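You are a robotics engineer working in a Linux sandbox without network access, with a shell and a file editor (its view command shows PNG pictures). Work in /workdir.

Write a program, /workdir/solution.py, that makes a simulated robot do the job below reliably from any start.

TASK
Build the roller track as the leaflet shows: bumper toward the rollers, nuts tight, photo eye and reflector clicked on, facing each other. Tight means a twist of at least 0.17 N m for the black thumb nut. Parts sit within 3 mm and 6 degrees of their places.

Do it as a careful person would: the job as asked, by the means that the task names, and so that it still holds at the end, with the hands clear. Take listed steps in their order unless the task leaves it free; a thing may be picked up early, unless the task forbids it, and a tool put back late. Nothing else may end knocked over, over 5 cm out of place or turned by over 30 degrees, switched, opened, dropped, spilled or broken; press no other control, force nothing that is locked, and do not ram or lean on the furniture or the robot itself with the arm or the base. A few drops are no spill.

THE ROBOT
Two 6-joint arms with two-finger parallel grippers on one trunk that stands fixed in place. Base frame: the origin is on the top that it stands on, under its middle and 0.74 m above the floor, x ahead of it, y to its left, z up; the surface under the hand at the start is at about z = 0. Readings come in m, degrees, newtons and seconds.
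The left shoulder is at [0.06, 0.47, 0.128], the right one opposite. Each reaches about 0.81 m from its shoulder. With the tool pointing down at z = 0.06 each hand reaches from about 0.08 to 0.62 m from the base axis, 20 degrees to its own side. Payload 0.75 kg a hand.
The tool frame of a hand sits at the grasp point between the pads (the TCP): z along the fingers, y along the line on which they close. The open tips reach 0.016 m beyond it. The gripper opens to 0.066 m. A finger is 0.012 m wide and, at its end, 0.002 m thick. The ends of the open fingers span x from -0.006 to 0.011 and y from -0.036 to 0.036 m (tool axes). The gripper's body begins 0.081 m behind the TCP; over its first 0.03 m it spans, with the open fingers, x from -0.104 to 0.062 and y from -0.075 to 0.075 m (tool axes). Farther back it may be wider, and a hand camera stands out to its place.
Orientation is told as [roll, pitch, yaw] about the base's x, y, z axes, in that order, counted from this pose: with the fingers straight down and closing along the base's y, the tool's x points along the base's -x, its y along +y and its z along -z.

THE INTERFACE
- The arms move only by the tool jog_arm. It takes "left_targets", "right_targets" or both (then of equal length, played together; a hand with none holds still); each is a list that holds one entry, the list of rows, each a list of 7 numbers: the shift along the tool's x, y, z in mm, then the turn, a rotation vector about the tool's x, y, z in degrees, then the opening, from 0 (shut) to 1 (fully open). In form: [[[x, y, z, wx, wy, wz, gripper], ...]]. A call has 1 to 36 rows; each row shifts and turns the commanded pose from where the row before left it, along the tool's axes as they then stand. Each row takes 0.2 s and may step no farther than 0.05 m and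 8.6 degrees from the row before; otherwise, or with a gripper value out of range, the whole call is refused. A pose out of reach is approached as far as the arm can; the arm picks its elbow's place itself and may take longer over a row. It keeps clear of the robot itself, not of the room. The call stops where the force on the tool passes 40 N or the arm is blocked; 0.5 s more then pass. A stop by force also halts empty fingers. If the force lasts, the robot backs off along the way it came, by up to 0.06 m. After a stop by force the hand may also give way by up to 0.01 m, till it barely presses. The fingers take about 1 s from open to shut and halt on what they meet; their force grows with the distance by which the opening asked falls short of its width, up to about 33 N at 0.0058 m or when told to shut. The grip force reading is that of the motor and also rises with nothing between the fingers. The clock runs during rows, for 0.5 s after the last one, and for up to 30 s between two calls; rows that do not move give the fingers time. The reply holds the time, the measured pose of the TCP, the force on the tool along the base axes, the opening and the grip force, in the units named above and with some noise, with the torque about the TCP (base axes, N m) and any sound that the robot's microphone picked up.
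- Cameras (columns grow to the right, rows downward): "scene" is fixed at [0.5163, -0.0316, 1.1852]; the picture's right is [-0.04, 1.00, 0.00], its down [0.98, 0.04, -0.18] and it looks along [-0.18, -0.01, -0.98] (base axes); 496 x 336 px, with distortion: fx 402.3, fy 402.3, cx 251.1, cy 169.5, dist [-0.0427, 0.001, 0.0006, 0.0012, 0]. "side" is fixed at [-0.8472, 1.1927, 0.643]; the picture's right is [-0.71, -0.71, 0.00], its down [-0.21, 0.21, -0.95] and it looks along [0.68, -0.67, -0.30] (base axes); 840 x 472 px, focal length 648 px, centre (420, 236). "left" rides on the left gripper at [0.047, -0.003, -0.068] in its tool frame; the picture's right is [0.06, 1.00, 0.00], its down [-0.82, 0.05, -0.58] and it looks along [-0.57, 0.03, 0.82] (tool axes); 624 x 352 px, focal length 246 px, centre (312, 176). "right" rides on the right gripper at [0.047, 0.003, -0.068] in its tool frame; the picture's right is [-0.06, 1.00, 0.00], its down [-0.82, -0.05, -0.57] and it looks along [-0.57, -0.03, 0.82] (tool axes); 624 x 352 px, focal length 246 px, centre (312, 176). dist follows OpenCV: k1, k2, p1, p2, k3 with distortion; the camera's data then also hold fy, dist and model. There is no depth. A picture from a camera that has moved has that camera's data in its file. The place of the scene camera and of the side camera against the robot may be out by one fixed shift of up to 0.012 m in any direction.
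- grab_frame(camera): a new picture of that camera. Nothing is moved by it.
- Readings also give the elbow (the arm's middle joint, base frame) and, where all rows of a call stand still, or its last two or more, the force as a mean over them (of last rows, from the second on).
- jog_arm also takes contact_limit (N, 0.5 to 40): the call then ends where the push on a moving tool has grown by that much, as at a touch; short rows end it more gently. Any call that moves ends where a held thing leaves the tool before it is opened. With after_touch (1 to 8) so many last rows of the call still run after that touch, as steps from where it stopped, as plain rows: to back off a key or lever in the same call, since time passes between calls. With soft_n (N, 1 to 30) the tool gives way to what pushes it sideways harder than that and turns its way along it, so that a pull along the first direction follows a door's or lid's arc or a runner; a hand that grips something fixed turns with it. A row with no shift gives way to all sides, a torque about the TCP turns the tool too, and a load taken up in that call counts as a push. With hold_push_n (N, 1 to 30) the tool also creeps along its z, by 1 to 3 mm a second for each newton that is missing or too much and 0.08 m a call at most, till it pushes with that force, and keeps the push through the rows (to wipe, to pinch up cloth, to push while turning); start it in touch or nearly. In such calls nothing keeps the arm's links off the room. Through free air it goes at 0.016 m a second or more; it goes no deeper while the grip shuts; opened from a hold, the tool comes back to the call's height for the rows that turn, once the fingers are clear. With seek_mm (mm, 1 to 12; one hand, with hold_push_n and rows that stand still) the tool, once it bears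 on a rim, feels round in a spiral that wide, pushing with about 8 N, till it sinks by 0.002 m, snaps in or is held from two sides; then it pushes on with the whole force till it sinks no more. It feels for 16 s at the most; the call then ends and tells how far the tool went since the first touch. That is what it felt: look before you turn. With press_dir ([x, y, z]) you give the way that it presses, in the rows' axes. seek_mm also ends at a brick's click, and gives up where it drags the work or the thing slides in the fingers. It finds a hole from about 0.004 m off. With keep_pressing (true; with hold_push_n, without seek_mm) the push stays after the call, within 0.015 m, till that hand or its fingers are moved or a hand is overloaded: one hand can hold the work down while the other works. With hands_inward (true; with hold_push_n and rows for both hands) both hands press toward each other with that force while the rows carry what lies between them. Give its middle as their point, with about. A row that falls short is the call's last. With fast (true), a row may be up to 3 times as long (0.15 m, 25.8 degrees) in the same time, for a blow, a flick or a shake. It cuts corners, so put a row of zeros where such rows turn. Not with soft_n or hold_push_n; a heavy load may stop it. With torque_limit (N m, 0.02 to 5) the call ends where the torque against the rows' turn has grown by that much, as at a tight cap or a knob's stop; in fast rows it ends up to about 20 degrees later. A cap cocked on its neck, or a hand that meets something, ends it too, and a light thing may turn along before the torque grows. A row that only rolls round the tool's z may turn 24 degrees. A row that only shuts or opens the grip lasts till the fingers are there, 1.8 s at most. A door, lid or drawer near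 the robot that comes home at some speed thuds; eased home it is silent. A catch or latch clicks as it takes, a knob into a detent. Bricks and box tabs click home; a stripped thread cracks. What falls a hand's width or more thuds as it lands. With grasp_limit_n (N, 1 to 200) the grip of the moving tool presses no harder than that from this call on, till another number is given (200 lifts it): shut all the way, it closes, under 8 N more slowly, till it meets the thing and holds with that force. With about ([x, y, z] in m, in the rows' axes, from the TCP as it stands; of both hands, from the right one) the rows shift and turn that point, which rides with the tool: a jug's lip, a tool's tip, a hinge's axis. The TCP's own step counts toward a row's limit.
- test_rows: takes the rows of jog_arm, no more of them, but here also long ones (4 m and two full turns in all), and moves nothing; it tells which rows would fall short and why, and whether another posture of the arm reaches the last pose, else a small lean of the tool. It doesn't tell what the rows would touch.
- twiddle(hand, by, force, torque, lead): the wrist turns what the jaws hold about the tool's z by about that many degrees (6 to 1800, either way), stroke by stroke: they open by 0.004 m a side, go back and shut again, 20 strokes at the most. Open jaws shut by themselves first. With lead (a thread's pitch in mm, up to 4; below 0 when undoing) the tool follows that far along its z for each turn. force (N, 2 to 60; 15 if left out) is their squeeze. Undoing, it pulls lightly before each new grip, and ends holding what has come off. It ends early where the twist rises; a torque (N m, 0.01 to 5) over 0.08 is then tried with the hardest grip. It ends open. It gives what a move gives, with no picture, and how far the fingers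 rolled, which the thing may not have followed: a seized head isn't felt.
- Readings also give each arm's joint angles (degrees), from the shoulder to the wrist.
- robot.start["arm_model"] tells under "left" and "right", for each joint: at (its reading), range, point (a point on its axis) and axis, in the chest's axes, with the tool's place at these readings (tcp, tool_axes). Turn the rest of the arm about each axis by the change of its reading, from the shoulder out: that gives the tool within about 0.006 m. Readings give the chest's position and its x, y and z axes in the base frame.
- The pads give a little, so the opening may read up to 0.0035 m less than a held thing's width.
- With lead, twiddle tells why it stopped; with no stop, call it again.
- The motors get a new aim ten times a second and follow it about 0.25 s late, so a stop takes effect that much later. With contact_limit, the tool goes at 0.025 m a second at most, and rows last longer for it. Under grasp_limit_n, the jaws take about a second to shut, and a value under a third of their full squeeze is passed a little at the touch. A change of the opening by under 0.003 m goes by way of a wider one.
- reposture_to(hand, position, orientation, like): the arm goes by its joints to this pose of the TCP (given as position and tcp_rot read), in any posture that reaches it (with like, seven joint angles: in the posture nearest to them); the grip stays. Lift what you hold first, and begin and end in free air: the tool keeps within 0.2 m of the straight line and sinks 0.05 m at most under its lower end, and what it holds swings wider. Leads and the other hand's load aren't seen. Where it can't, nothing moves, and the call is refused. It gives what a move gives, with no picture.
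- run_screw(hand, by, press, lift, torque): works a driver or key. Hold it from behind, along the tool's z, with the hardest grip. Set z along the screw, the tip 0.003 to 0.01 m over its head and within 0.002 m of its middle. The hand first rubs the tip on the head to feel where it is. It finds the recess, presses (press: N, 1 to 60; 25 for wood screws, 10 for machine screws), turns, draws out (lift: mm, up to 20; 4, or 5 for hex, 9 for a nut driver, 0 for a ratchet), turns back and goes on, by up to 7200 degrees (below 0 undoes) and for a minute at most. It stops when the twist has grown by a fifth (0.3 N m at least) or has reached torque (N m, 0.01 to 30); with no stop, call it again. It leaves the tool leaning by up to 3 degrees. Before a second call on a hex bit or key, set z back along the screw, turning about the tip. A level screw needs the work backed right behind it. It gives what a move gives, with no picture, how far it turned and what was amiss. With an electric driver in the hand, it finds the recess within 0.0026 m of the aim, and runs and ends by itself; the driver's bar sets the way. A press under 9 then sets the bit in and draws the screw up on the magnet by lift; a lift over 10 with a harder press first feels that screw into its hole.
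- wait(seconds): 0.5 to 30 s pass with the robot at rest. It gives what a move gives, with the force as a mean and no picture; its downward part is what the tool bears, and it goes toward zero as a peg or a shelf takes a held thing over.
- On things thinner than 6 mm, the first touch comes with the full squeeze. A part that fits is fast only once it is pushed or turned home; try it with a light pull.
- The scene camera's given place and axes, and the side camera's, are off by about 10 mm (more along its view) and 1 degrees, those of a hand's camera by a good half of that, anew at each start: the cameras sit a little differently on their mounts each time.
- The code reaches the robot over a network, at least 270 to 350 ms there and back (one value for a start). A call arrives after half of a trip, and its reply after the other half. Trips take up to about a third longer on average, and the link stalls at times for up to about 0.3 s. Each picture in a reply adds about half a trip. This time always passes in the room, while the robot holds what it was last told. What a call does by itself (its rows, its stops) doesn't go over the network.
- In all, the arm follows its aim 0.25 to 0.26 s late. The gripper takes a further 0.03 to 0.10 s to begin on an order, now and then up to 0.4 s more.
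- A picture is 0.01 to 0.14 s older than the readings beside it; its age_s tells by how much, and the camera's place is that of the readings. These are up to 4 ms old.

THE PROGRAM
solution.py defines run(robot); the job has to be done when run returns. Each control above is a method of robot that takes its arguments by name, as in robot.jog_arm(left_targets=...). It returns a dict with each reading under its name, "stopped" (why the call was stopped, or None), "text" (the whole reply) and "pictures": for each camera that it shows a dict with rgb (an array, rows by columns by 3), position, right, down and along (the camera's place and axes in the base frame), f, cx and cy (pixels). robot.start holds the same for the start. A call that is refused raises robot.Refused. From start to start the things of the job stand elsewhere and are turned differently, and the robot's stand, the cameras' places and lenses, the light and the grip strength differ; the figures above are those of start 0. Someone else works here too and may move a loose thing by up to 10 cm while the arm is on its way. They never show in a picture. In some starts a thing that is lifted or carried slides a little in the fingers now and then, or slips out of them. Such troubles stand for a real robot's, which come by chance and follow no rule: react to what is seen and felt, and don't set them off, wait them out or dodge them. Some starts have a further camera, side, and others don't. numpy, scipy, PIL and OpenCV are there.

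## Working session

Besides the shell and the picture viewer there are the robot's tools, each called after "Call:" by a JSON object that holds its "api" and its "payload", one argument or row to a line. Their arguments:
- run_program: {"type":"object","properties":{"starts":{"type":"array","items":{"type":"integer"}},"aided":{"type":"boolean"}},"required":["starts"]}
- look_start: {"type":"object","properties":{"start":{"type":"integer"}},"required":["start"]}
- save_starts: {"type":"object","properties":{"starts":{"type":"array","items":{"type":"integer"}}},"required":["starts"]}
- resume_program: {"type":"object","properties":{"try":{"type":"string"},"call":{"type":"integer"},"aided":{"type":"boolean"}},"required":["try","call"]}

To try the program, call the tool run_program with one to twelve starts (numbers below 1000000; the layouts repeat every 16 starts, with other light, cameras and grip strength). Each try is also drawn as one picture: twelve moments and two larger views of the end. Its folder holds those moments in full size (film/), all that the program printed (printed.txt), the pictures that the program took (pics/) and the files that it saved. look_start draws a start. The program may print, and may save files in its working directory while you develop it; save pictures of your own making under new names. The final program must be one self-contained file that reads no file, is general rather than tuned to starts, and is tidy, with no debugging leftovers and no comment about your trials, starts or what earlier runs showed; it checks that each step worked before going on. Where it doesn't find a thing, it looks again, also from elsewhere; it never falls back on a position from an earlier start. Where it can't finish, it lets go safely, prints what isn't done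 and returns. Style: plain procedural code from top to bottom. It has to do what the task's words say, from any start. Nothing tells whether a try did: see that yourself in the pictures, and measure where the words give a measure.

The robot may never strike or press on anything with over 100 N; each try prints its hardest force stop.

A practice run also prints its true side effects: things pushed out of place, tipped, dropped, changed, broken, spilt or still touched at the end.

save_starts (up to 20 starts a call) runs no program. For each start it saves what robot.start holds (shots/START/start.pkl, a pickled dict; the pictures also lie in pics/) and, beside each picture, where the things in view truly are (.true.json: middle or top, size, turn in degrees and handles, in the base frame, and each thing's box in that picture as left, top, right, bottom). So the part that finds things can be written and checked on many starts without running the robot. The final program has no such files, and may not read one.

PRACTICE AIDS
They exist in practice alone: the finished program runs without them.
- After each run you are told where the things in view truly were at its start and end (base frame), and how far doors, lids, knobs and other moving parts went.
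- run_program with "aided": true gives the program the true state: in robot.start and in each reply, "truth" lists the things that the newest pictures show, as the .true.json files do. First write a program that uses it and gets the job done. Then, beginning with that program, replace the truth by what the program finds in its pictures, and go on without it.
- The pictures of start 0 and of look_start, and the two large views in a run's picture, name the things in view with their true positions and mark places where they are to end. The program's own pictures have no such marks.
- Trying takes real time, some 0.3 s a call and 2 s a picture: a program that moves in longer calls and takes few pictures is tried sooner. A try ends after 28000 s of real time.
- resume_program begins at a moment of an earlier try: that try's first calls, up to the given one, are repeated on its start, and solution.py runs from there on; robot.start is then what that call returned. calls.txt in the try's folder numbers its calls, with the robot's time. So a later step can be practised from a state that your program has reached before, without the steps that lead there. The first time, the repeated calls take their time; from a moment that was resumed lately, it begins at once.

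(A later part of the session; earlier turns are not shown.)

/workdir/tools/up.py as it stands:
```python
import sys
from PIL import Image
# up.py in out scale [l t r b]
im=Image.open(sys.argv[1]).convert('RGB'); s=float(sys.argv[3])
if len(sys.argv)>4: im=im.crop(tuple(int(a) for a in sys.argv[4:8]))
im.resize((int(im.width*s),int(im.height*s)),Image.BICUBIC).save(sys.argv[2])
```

```bash
cd /workdir; python3 tools/up.py runs/002_start0/pics/013_left.png v/a.png 2.5; python3 -c "
from PIL import Image
Image.open('v/a.png').rotate(180).save('v/a.png')"
```

```text
(no output)
```

View /workdir/v/a.png

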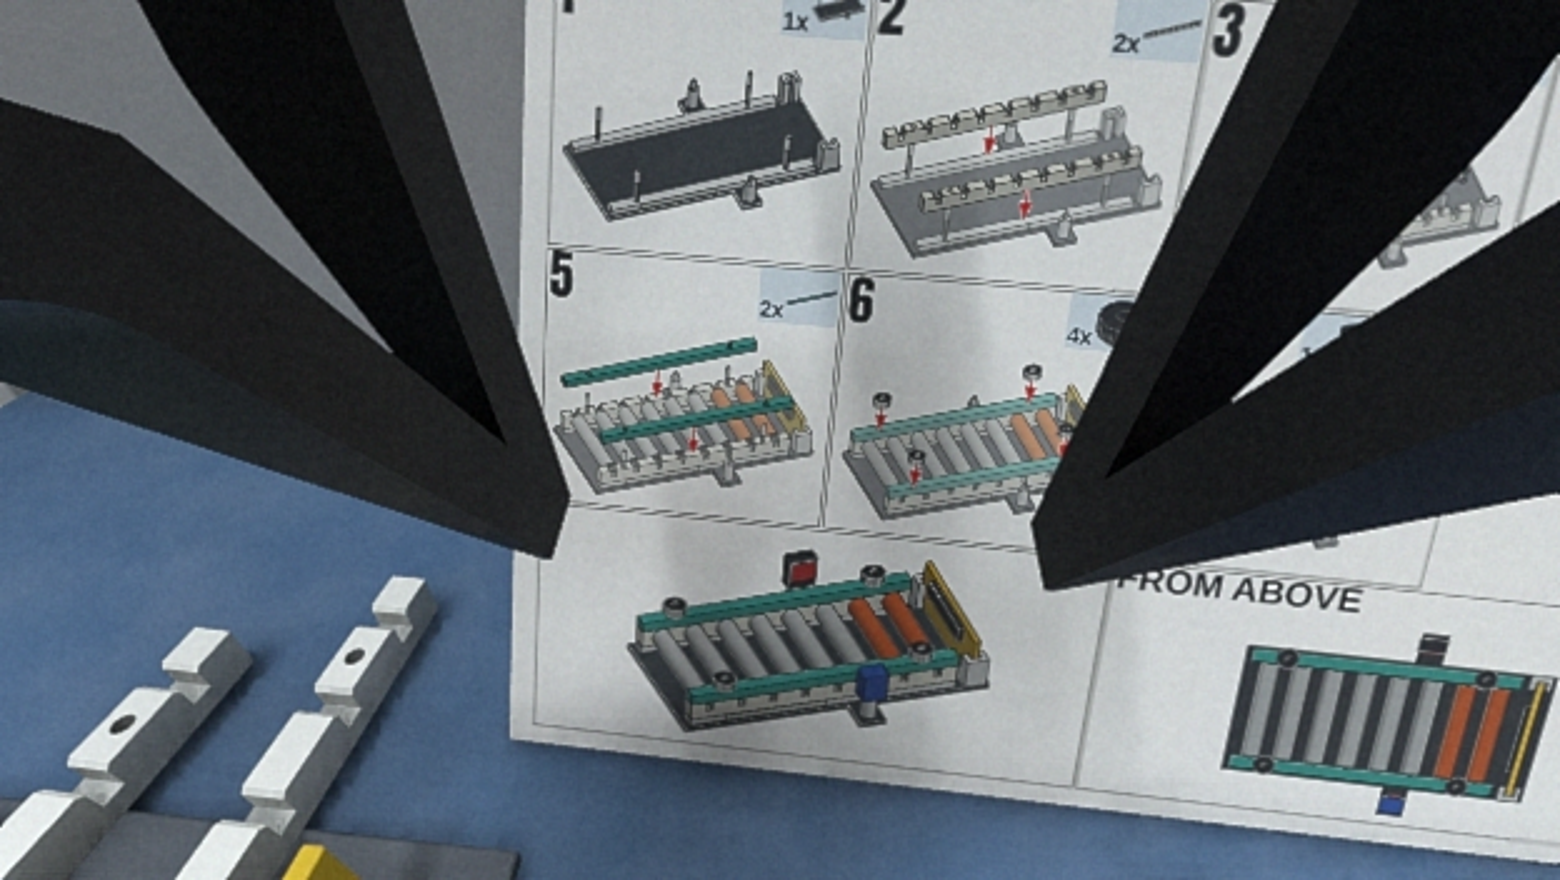

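```bash
cd /workdir
mkdir -p dev; cat > dev/x0.py <<'E'
import numpy as np, time, os, sys, pickle
from scipy.spatial.transform import Rotation as Rot
R0=np.diag([-1.,1,-1])
def rpy(a): return Rot.from_euler('xyz',a,degrees=True).as_matrix()@R0
SH={'left':np.array([.06,.47,.128]),'right':np.array([.06,-.47,.128])}
def ik(h,p,R):
    w=np.array(p)-0.2*R[:,2]-SH[h]; d=np.linalg.norm(w)
    if d>0.6: return None
    a=np.arctan2(w[1],w[0]); r=np.hypot(w[0],w[1])
    bend=np.arccos((d*d-.306**2-.3**2)/(2*.306*.3))
    up=np.arctan2(r,w[2])-np.arctan2(.3*np.sin(bend),.306+.3*np.cos(bend))
    F=Rot.from_euler('ZY',[a,up+bend]).as_matrix()
    q=Rot.from_matrix(F.T@R).as_euler('ZYZ',degrees=True)
    return np.array([np.degrees(a),np.degrees(up)-11.3,np.degrees(bend)+11.3,q[0],q[1],q[2]])
class X:
    def __init__(s,robot):
        s.r=robot; s.st=dict(robot.start); s.cmd={h:s.pose(h) for h in SH}; s.g={h:1.0 for h in SH}; s.log=[]
    def pose(s,h): return np.array(s.st[h+'_position']), rpy(s.st[h+'_tcp_rot'])
    def go(s,h,p,R=None,g=None,step=0.04,quiet=False,still=0,**kw):
        p0,Ra=s.cmd[h]; p=np.array(p,float)
        if R is None: R=Ra
        if g is not None: s.g[h]=g
        rv=Rot.from_matrix(Ra.T@R).as_rotvec()
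        n=int(max(np.linalg.norm(p-p0)/step,np.degrees(np.linalg.norm(rv))/8))+1
        rows=[];Rc=Ra
        for i in range(n):
            rows.append(list(Rc.T@(p-p0)/n*1000)+list(np.degrees(rv)/n)+[s.g[h]]); Rc=Rc@Rot.from_rotvec(rv/n).as_matrix()
        rows+=[[0]*6+[s.g[h]]]*still
        r=s.r.jog_arm(**{h+'_targets':[[[float(x) for x in a] for a in rows]]},**kw)
        s.st.update(r); s.cmd[h]=(p,R)
        q,Q=s.pose(h)
        if not quiet: print(h,'n',n,'t',r['time'],'err',np.round((q-p)*1000,1),np.round(np.degrees(Rot.from_matrix(Q@R.T).as_rotvec()),1),r['stopped'],r[h+'_ft_force'],r[h+'_opening'])
        return r
    def pic(s,c,tag=''):
        r=s.r.grab_frame(camera=c)
        s.log.append(dict(cam=c,tag=tag,pic=r['pictures'][c],st={k:v for k,v in s.st.items() if k not in('pictures','text','truth')},truth=r.get('truth')))
        return r['pictures'][c]
    def save(s): pickle.dump(s.log,open('log.pkl','wb'))
    def view(s,h,t,d,yaw,lean,tag='',roll=0):
        # lean: angle of the line of sight from vertical
        R=rpy([roll,35-lean,yaw]); p=np.array(t)-R@np.array([-.57,0,.82])*(d-0.083)
        q=ik(h,p,R)
        if q is None or abs(q[4])>124 or abs(q[5])>172: print('skip',tag,q); return
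        p0=s.cmd[h][0]
        if p0[2]<0.13: s.go(h,[p0[0],p0[1],0.14],quiet=True)
        s.go(h,[p[0],p[1],max(p[2],0.14)],R,quiet=True,still=2)
        if p[2]<0.14: s.go(h,p,R,still=2,quiet=True)
        print(len(s.log),tag,np.round(q),s.st[h+'_joint angles'],np.round((s.pose(h)[0]-p)*1000,1),s.st['stopped'])
        s.pic(h,tag)
E
cat > dev/e1.py <<'E'
def run(robot):
    x=X(robot)
    x.go('right',[0.25,-0.45,0.25],rpy([0,0,0]))
    c=np.array([.335,-.007,0]); B=Rot.from_euler('z',9,degrees=True).as_matrix()
    def b(*v): return c+B@np.array(v)
    h='left'
    x.view(h,b(0,0,0),.33,-81,10,'bed all')
    x.view(h,b(0,0,0),.25,-81,20,'bed all')
    x.view(h,b(0,0,0),.27,-81,45,'bed all')
    x.view(h,b(0,0.06,0.02),.2,-81,60,'bed all')
    x.view(h,b(-0.12,0.06,0.04),.15,-81,60,'stud')
    x.view(h,b(-0.12,0.06,0.04),.14,-81,15,'stud')
    x.view(h,b(0.12,0.06,0.04),.15,-81,60,'stud2')
    x.view(h,b(0.13,0.06,0.04),.14,-81,20,'stud2')
    x.view(h,b(0.13,0.06,0.04),.14,9,35,'stud2')
    x.view(h,b(0.04,0.1,0.03),.13,-81,60,'post')
    x.view(h,b(0.04,0.1,0.03),.13,-81,20,'post')
    x.view(h,b(0.04,0.1,0.03),.14,9,55,'post')
    x.view(h,b(0.0,0.0,0.0),.25,9,35,'bed')
    x.view(h,[.426,.208,.034],.16,-90,60,'stop')
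    x.view(h,[.426,.208,.034],.15,-90,10,'stop')
    x.view(h,[.426,.208,.034],.15,0,35,'stop')
    x.view(h,[.426,.208,.034],.15,90,35,'stop')
    x.view(h,[.426,.208,.034],.17,90,50,'stop')
    x.view(h,[.33,.314,.02],.14,90,55,'strip')
    x.view(h,[.33,.314,.02],.13,90,10,'strip')
    x.view(h,[.4,.314,.02],.2,90,10,'strip')
    for yaw in (0,60,120,-60): x.view(h,[.31,.535,.015],.13,yaw,50,'eye')
    x.view(h,[.31,.535,.015],.12,0,10,'eye')
    x.go(h,[0.25,0.55,0.25],rpy([0,0,0]))
    x.pic('scene')
    h='right'
    x.view(h,b(0,0,0),.3,99,15,'bed all')
    x.view(h,b(0,0,0),.25,99,45,'bed all')
    x.view(h,b(0.12,-0.06,0.04),.15,99,55,'stud2')
    x.view(h,b(0.04,-0.1,0.03),.13,99,55,'post')
    x.view(h,[.321,-.222,.015],.12,0,10,'nut')
    x.view(h,[.321,-.222,.015],.13,0,55,'nut')
    x.view(h,[.371,-.294,.018],.14,0,35,'roller')
    x.view(h,[.371,-.294,.018],.14,90,35,'roller')
    for g in (1,0.75,0.5,0.3,0.15,0):
        x.go(h,[0.3,-0.5,0.2],rpy([0,0,-60]),g=g,still=6); x.pic(h,'fingers')
    x.save()
E
cat dev/x0.py dev/e1.py > solution.py
```

```text
(no output)
```

Call:
{"api": "run_program", "payload": {
  "starts": [0]
}}

```text
start 0: the program ran to its end; ended at 208 s after 132 calls; force stops 0; side effects: none; picture: runs/003_start0/film.png
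truly, at the start (base frame, m): roller track bed middle [0.335, -0.007, 0.033], turned 9.0 degrees; white bearing strip middle [0.426, 0.314, 0.018], turned 178.0 degrees; teal guide rail middle [0.36, 0.393, 0.014], turned 0.0 degrees; white bearing strip middle [0.458, 0.251, 0.018], turned 0.0 degrees; teal guide rail middle [0.36, 0.348, 0.014], turned 0.0 degrees; steel roller middle [0.275, -0.299, 0.018], turned -110.0 degrees; steel roller middle [0.201, -0.189, 0.01], turned 85.0 degrees; steel roller middle [0.573, -0.467, 0.01], turned 151.0 degrees; steel roller middle [0.371, -0.294, 0.018], turned 0.0 degrees; steel roller middle [0.56, -0.332, 0.01], turned -57.0 degrees; steel roller middle [0.446, -0.519, 0.01], turned -173.0 degrees; orange brake roller middle [0.074, -0.285, 0.01], turned 172.0 degrees; orange brake roller middle [0.411, -0.171, 0.014], turned 178.0 degrees; yellow end stop middle [0.426, 0.208, 0.034], turned -90.0 degrees; black thumb nut middle [0.207, -0.469, 0.007], turned 162.0 degrees; black thumb nut middle [0.321, -0.222, 0.015], turned -150.0 degrees
truly, at the end (base frame, m): roller track bed middle [0.335, -0.007, 0.033], turned 9.0 degrees; white bearing strip middle [0.426, 0.314, 0.018], turned 178.0 degrees; teal guide rail middle [0.36, 0.393, 0.014], turned 0.0 degrees; white bearing strip middle [0.458, 0.251, 0.018], turned 0.0 degrees; teal guide rail middle [0.36, 0.348, 0.014], turned 0.0 degrees; steel roller middle [0.275, -0.299, 0.018], turned -110.0 degrees; steel roller middle [0.201, -0.189, 0.01], turned 85.0 degrees; steel roller middle [0.573, -0.467, 0.01], turned 151.0 degrees; steel roller middle [0.371, -0.294, 0.018], turned 0.0 degrees; steel roller middle [0.56, -0.332, 0.01], turned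 -57.0 degrees; steel roller middle [0.446, -0.519, 0.01], turned -173.0 degrees; orange brake roller middle [0.074, -0.285, 0.01], turned 172.0 degrees; orange brake roller middle [0.411, -0.171, 0.014], turned 178.0 degrees; yellow end stop middle [0.426, 0.208, 0.034], turned -90.0 degrees; black thumb nut middle [0.207, -0.469, 0.007], turned 162.0 degrees; black thumb nut middle [0.321, -0.222, 0.015], turned -150.0 degrees
top [-39.  16.  96.   0.  68. -39.] [38.6, 15.8, 0.0, 95.1, 0.2, 68.6, 38.4] [ 1.1 -0.8  4.8] None
14 stop [ -39.   26.   80.    0.   74. -129.] [39.2, 25.4, 0.0, 80.2, 0.4, 73.5, 129.1] [ 0.9 -0.7  3.8] None
15 stop [ -46.   38.   61.   10.   92. -137.] [46.3, 37.5, 0.0, 60.3, -10.4, 92.2, 136.6] [ 0.4 -2.9  5.3] None
16 strip [ -45.   14.  109.   15.   72. -142.] [45.3, 13.7, 0.0, 108.5, -14.4, 71.8, 141.3] [ 1.1 -4.2  4.3] None
17 strip [-16.  -3. 131. -32.  50. -86.] [16.2, -3.3, 0.0, 130.3, 33.0, 50.1, 84.8] [ 1.4 -1.4  4.3] None
18 strip [-15.   2. 109. -27.  64. -94.] [15.0, 2.2, 0.0, 108.8, 27.6, 64.7, 93.7] [-1.2 -1.7  3.1] None
19 eye [ 22. -22. 151.  -9.  37.  28.] [-22.1, -21.9, 0.0, 151.6, 11.0, 36.9, -29.9] [ 0.3 -2.6 -0.9] None
20 eye [ -3. -15. 146.  19.  44. -76.] [3.1, -15.8, 0.0, 146.1, -18.2, 43.8, 75.8] [ 0.  -3.2  0.5] None
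21 eye [  -2.    0.  129.   15.   60. -131.] [1.9, -0.1, 0.0, 128.5, -13.3, 59.9, 129.5] [ 1.8 -2.8  2.7] None
22 eye [ 34.  -7. 138. -19.  52. 106.] [-35.0, -7.0, 0.0, 138.0, 20.6, 52.3, -108.1] [-0.3 -1.5 -1.1] None
23 eye [ 11.   7. 121.   5.  77.   9.] [-11.0, 7.4, 0.0, 120.7, -3.7, 76.0, -9.8] [ 1.4 -4.8 -0.8] None
left n 6 t 145.2 err [ 0.5  0.6 -8.5] [-1.4  0.6  0. ] None [-0.3, 0.0, -5.1] 0.0659
skip bed all None
25 bed all [ 46.  17.  89.   9.  68. -55.] [46.1, 16.7, 0.0, 88.4, 8.4, 68.7, -55.2] [ 2.3 -0.   5. ] None
26 stud2 [ 35.  36.  67.  19.  69. -69.] [35.3, 36.1, 0.0, 66.3, 19.0, 69.4, -69.2] [ 0.9 -1.6  4.8] None
27 post [ 37.  22.  95.  22.  55. -73.] [37.4, 22.1, 0.0, 94.1, 21.3, 55.5, -72.6] [1.9 0.8 6.2] None
28 nut [ 36.  21. 100.  15.  80.  31.] [36.3, 20.8, 0.0, 99.3, 14.7, 80.2, 31.0] [2.3 2.5 3.7] None
29 nut [ 58.   1. 130. -26.  41.  77.] [57.8, 0.7, 0.0, 129.4, -25.9, 41.5, 76.1] [2.3 1.  4.3] None
30 roller [ 32.   3. 119.  -0.  58.  32.] [32.2, 3.0, 0.0, 118.9, 0.3, 57.6, 32.3] [2.1 1.9 2. ] None
31 roller [ 25.   5. 116.  -0.  59. -65.] [25.0, 4.7, 0.0, 115.8, 0.1, 59.0, -64.7] [0.6 2.5 5.3] None
right n 19 t 193.4 err [-1.2  1.2 -7. ] [0.8 0.7 0.4] None [0.0, -0.4, -6.1] 0.0659
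right n 1 t 196.5 err [-1.   0.9 -6.3] [1.  0.6 0.2] None [1.7, 0.4, -4.5] 0.0499
right n 1 t 199.4 err [-1.6  1.2 -5.5] [0.8 0.7 0.1] None [-0.9, -1.0, -5.5] 0.0331
right n 1 t 202.2 err [-1.4  1.  -5. ] [0.9 0.5 0.2] None [2.4, 0.5, -3.2] 0.0199
right n 1 t 205.1 err [-0.9  1.  -4.6] [0.7 0.5 0.1] None [-0.1, -0.5, -3.0] 0.0101
right n 1 t 207.9 err [-0.8  1.2 -4.1] [0.8 0.5 0.1] None [-0.4, 0.0, -4.3] 0.0
```

```bash
cd /workdir; cat > tools/sheet.py <<'E'
import sys,pickle
from PIL import Image,ImageDraw
# sheet.py log out scale cols idx...
L=pickle.load(open(sys.argv[1],'rb')); s=float(sys.argv[3]); c=int(sys.argv[4]); idx=[int(a) for a in sys.argv[5:]]
w,h=int(624*s),int(352*s)
W=Image.new('RGB',(w*c,h*((len(idx)+c-1)//c)))
for k,i in enumerate(idx):
    im=Image.fromarray(L[i]['pic']['rgb']).resize((w,h),Image.BICUBIC); ImageDraw.Draw(im).text((4,4),f"{i} {L[i]['tag']}",fill=(255,255,0))
    W.paste(im,((k%c)*w,(k//c)*h))
W.save(sys.argv[2])
E
grep skip runs/003_start0/printed.txt; python3 tools/sheet.py runs/003_start0/log.pkl v/a.png 1.6 2 0 1 2 3 4 5;python3 tools/sheet.py runs/003_start0/log.pkl v/b.png 1.6 2 6 7 8 9 10 11
```

```text
skip bed all None
skip stud2 None
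skip bed all None
```

View /workdir/v/a.png

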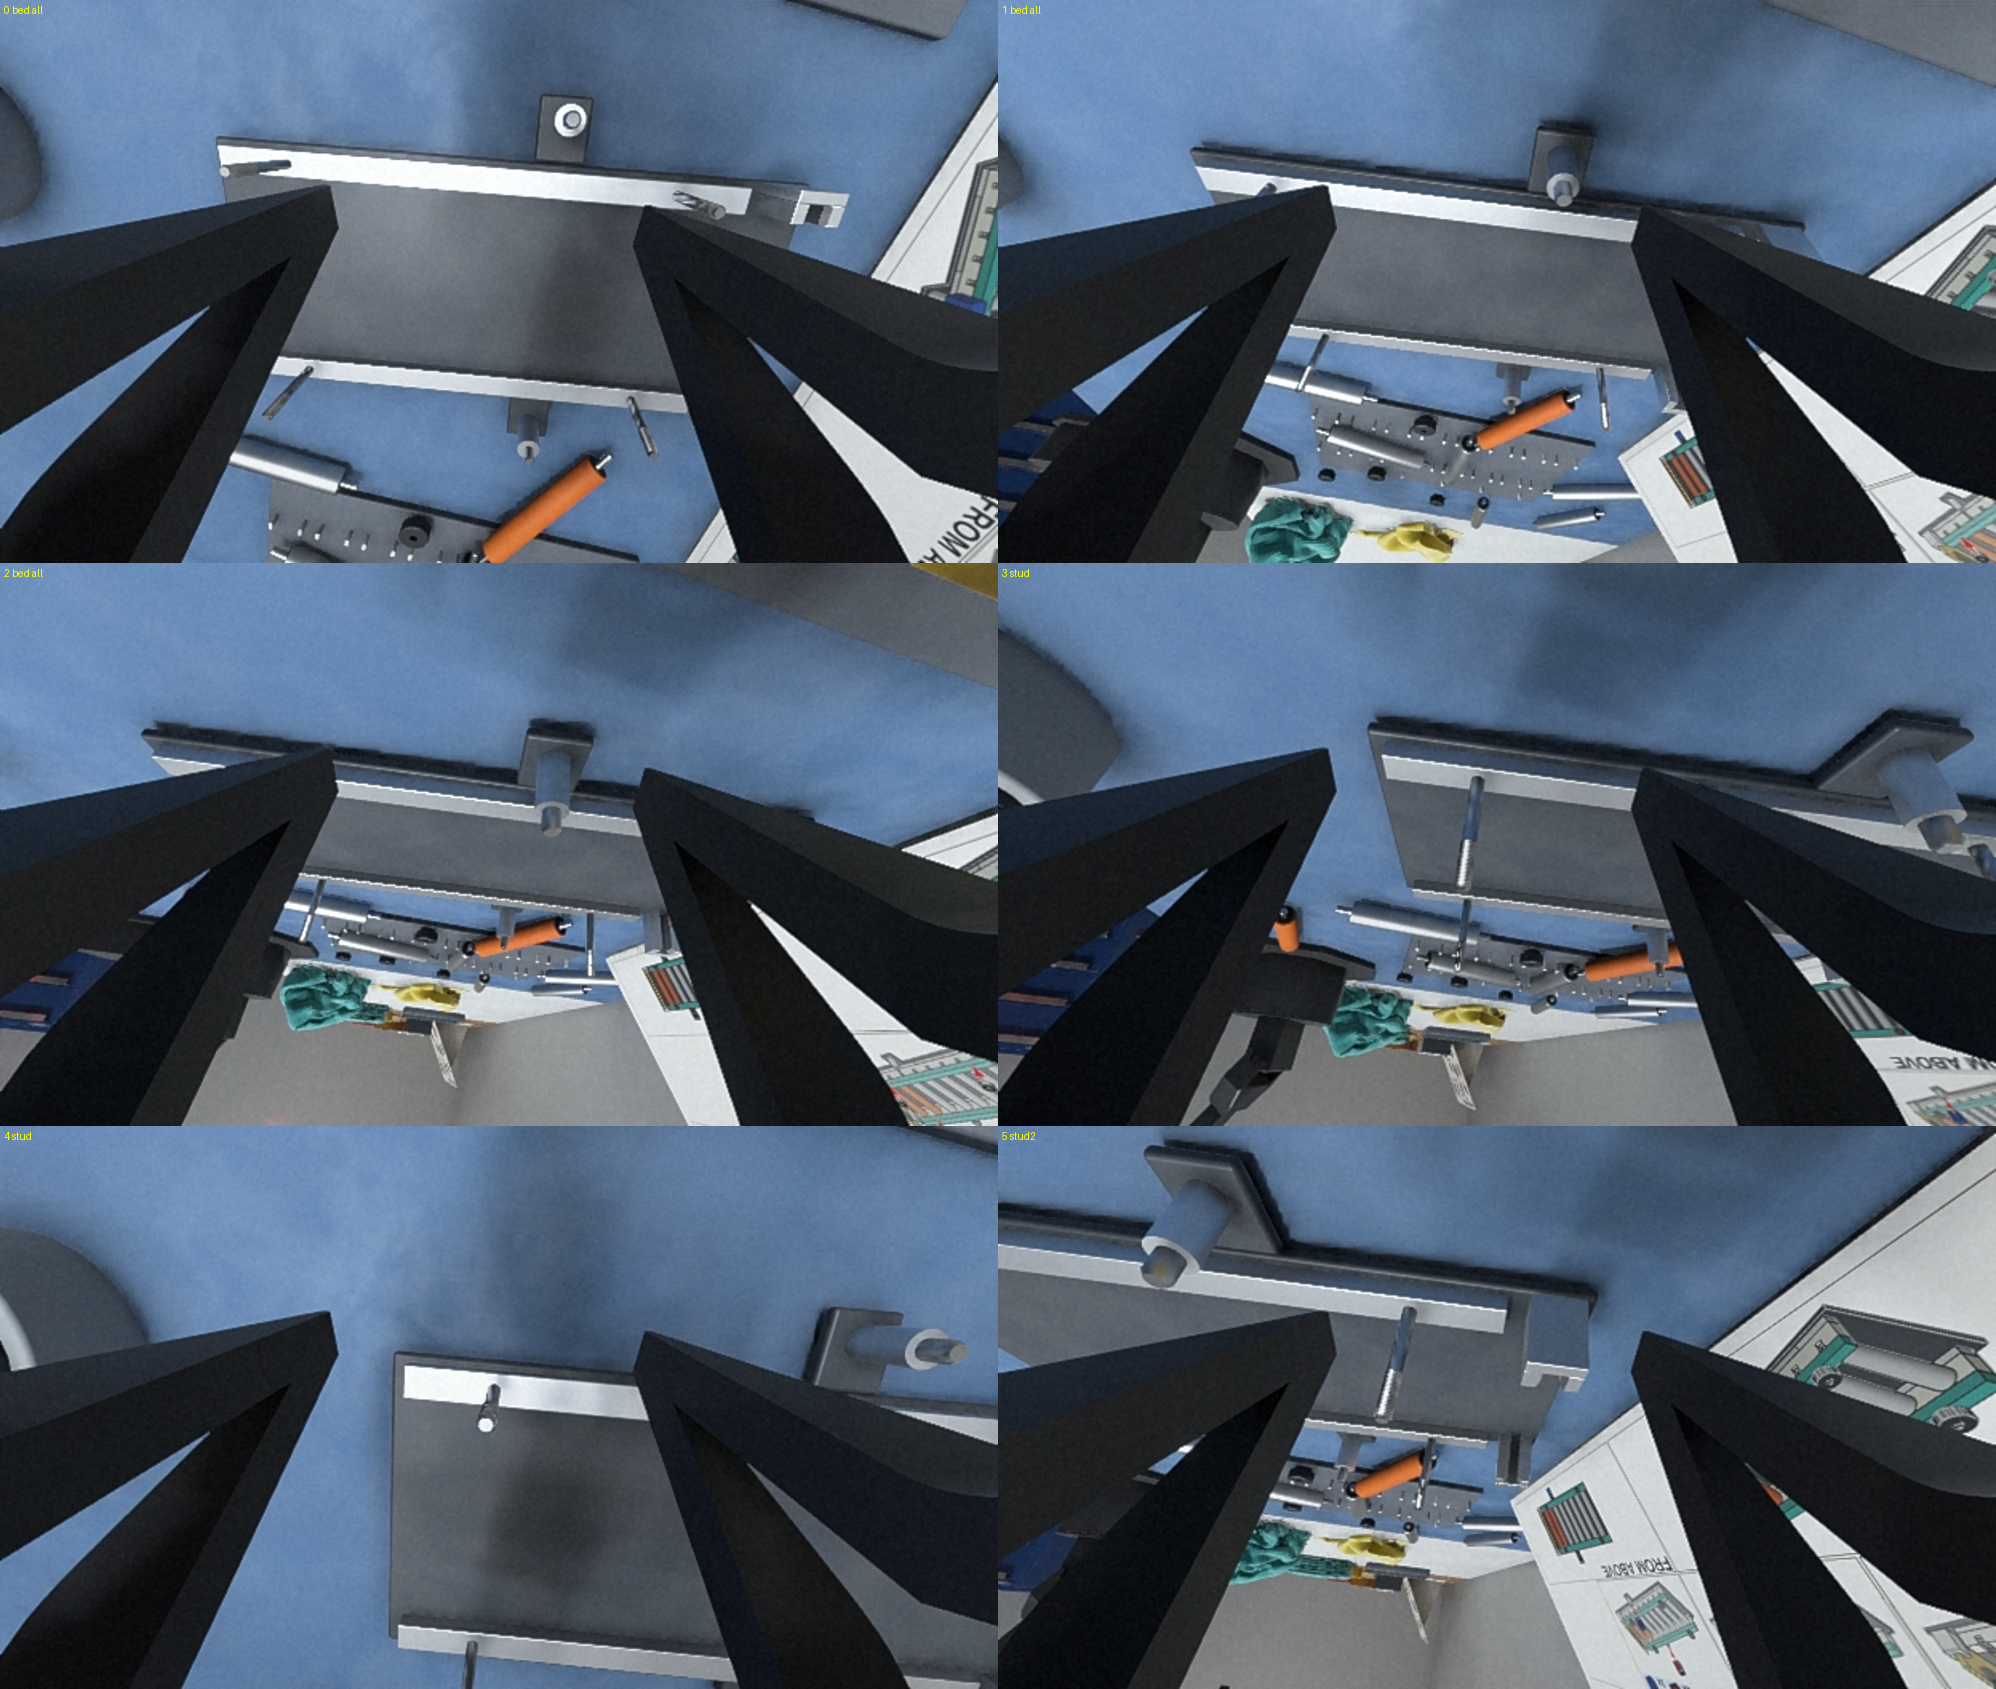

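View /workdir/v/b.png

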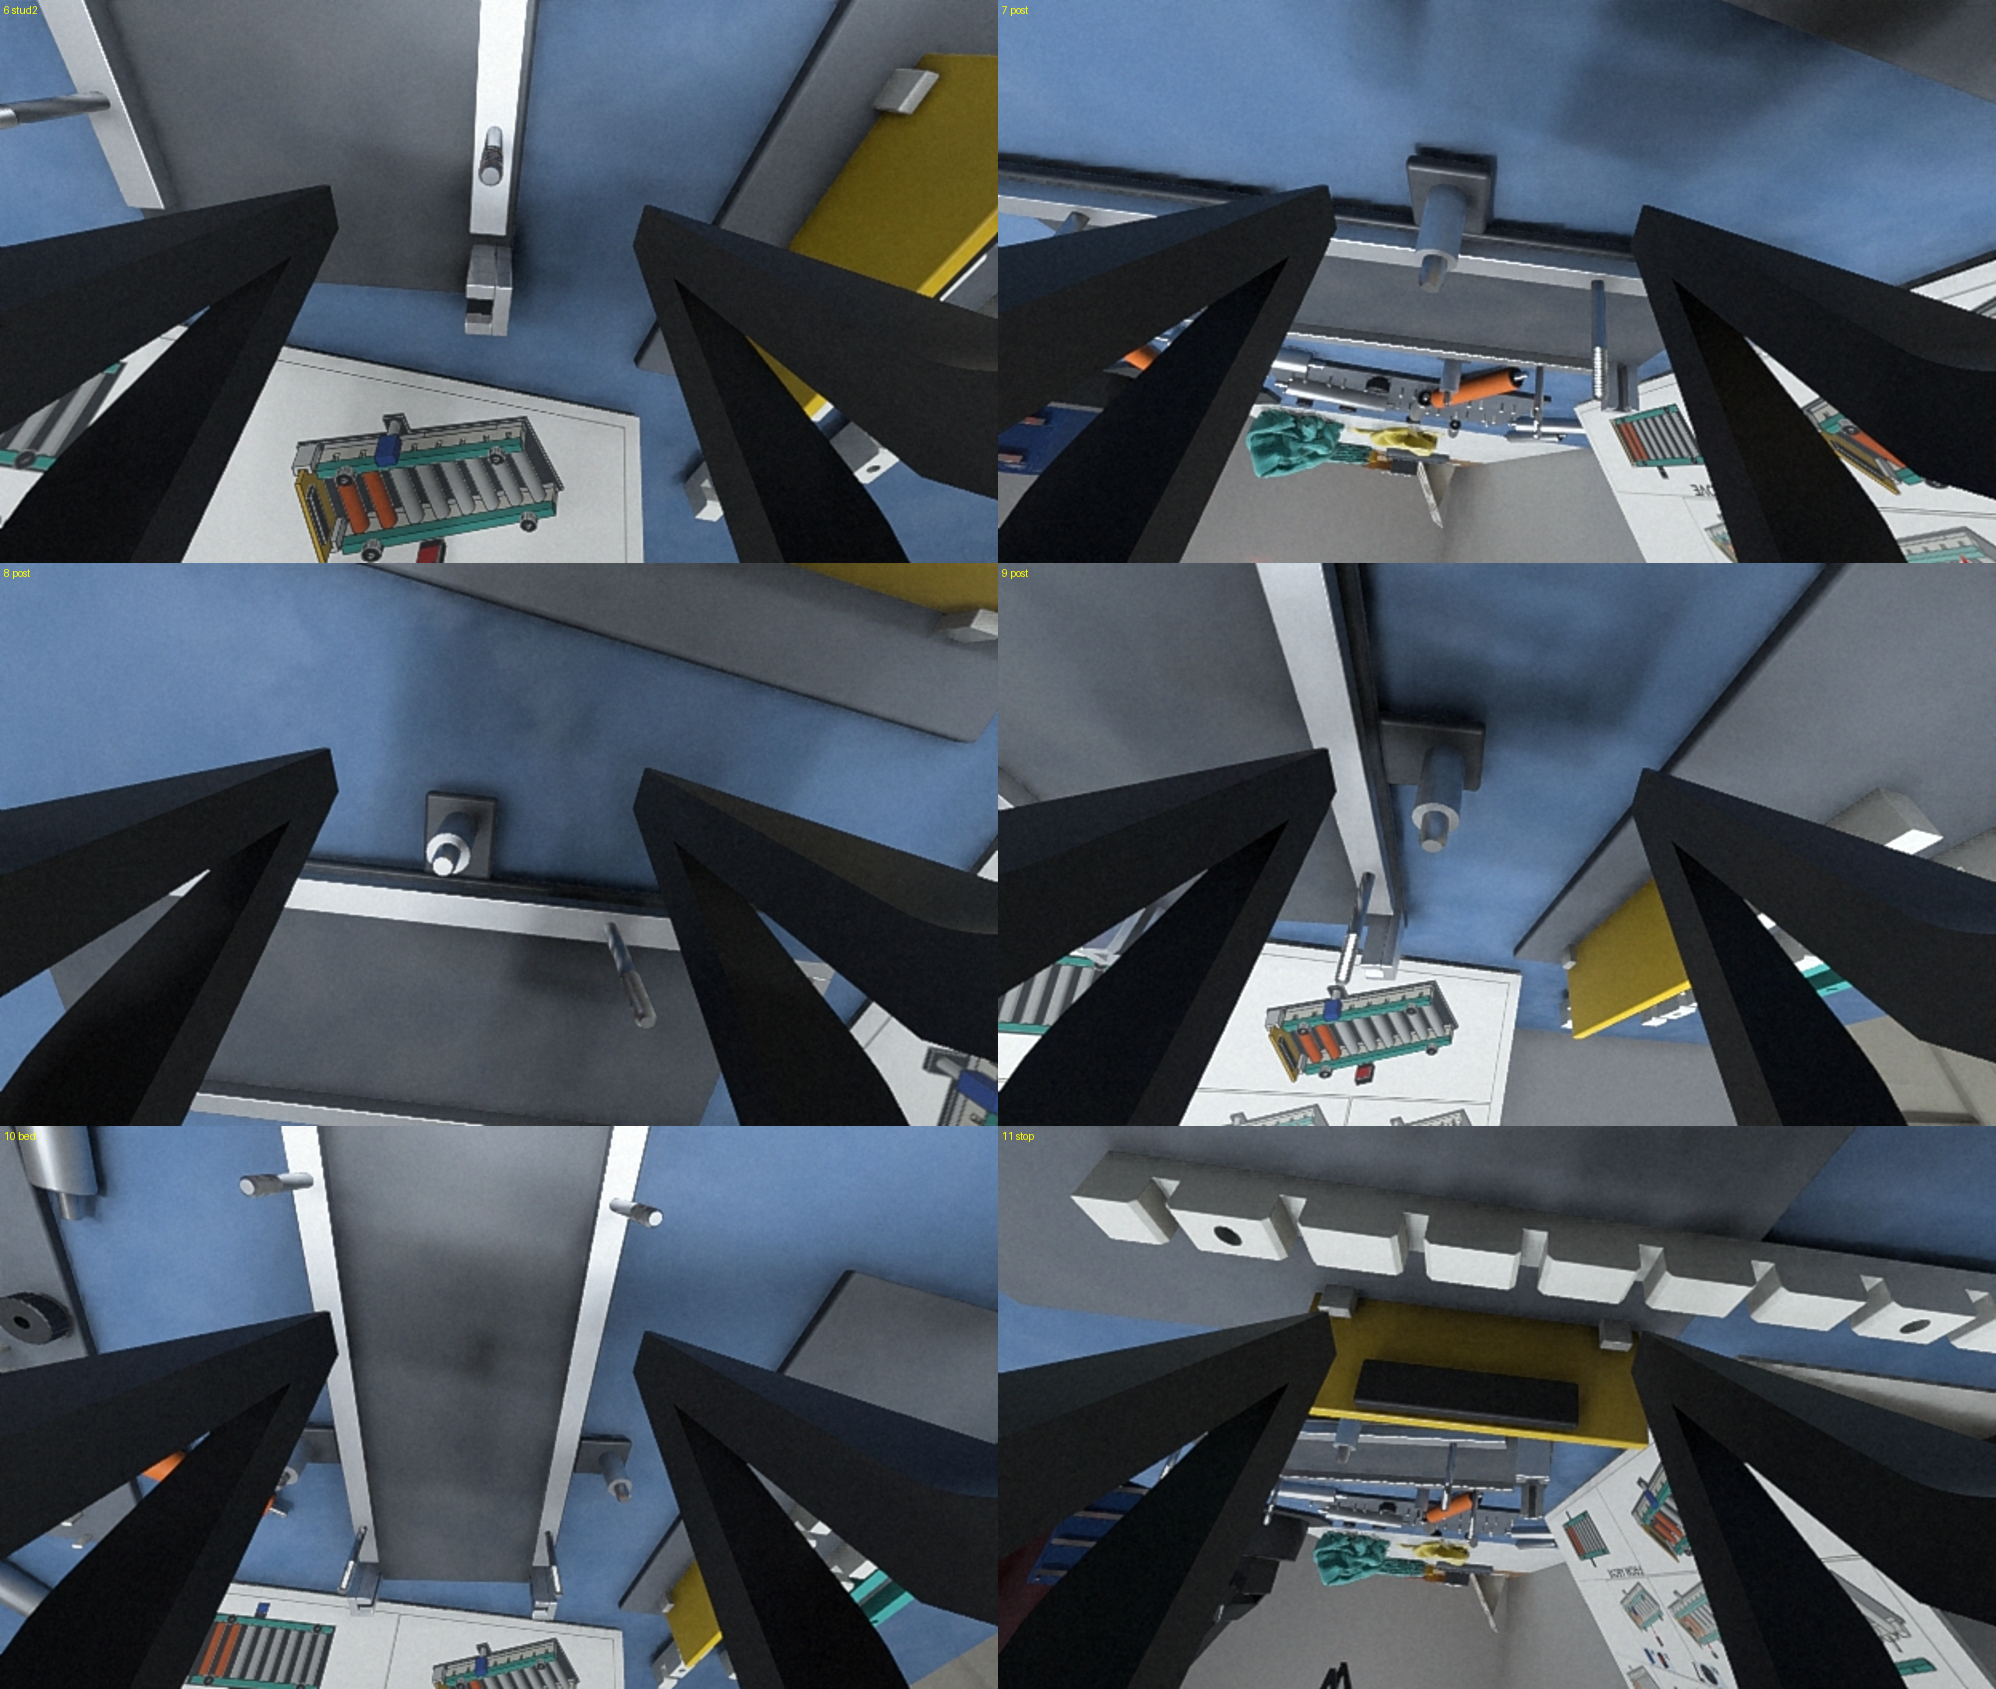

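```bash
cd /workdir; python3 tools/sheet.py runs/003_start0/log.pkl v/a.png 1.6 2 12 13 15 16 17 18;python3 - <<'E'
import pickle
from PIL import Image
L=pickle.load(open('runs/003_start0/log.pkl','rb'))
W=Image.new('RGB',(1920,960))
for k,i in enumerate([19,20,21,22,23,28,29,27]):
    W.paste(Image.fromarray(L[i]['pic']['rgb']).crop((242,80,402,240)).resize((480,480),Image.BICUBIC),((k%4)*480,(k//4)*480))
W.save('v/b.png')
E
python3 tools/sheet.py runs/003_start0/log.pkl v/c.png 1.05 3 30 31 24 32 33 34 35 36 37
```

```text
(no output)
```

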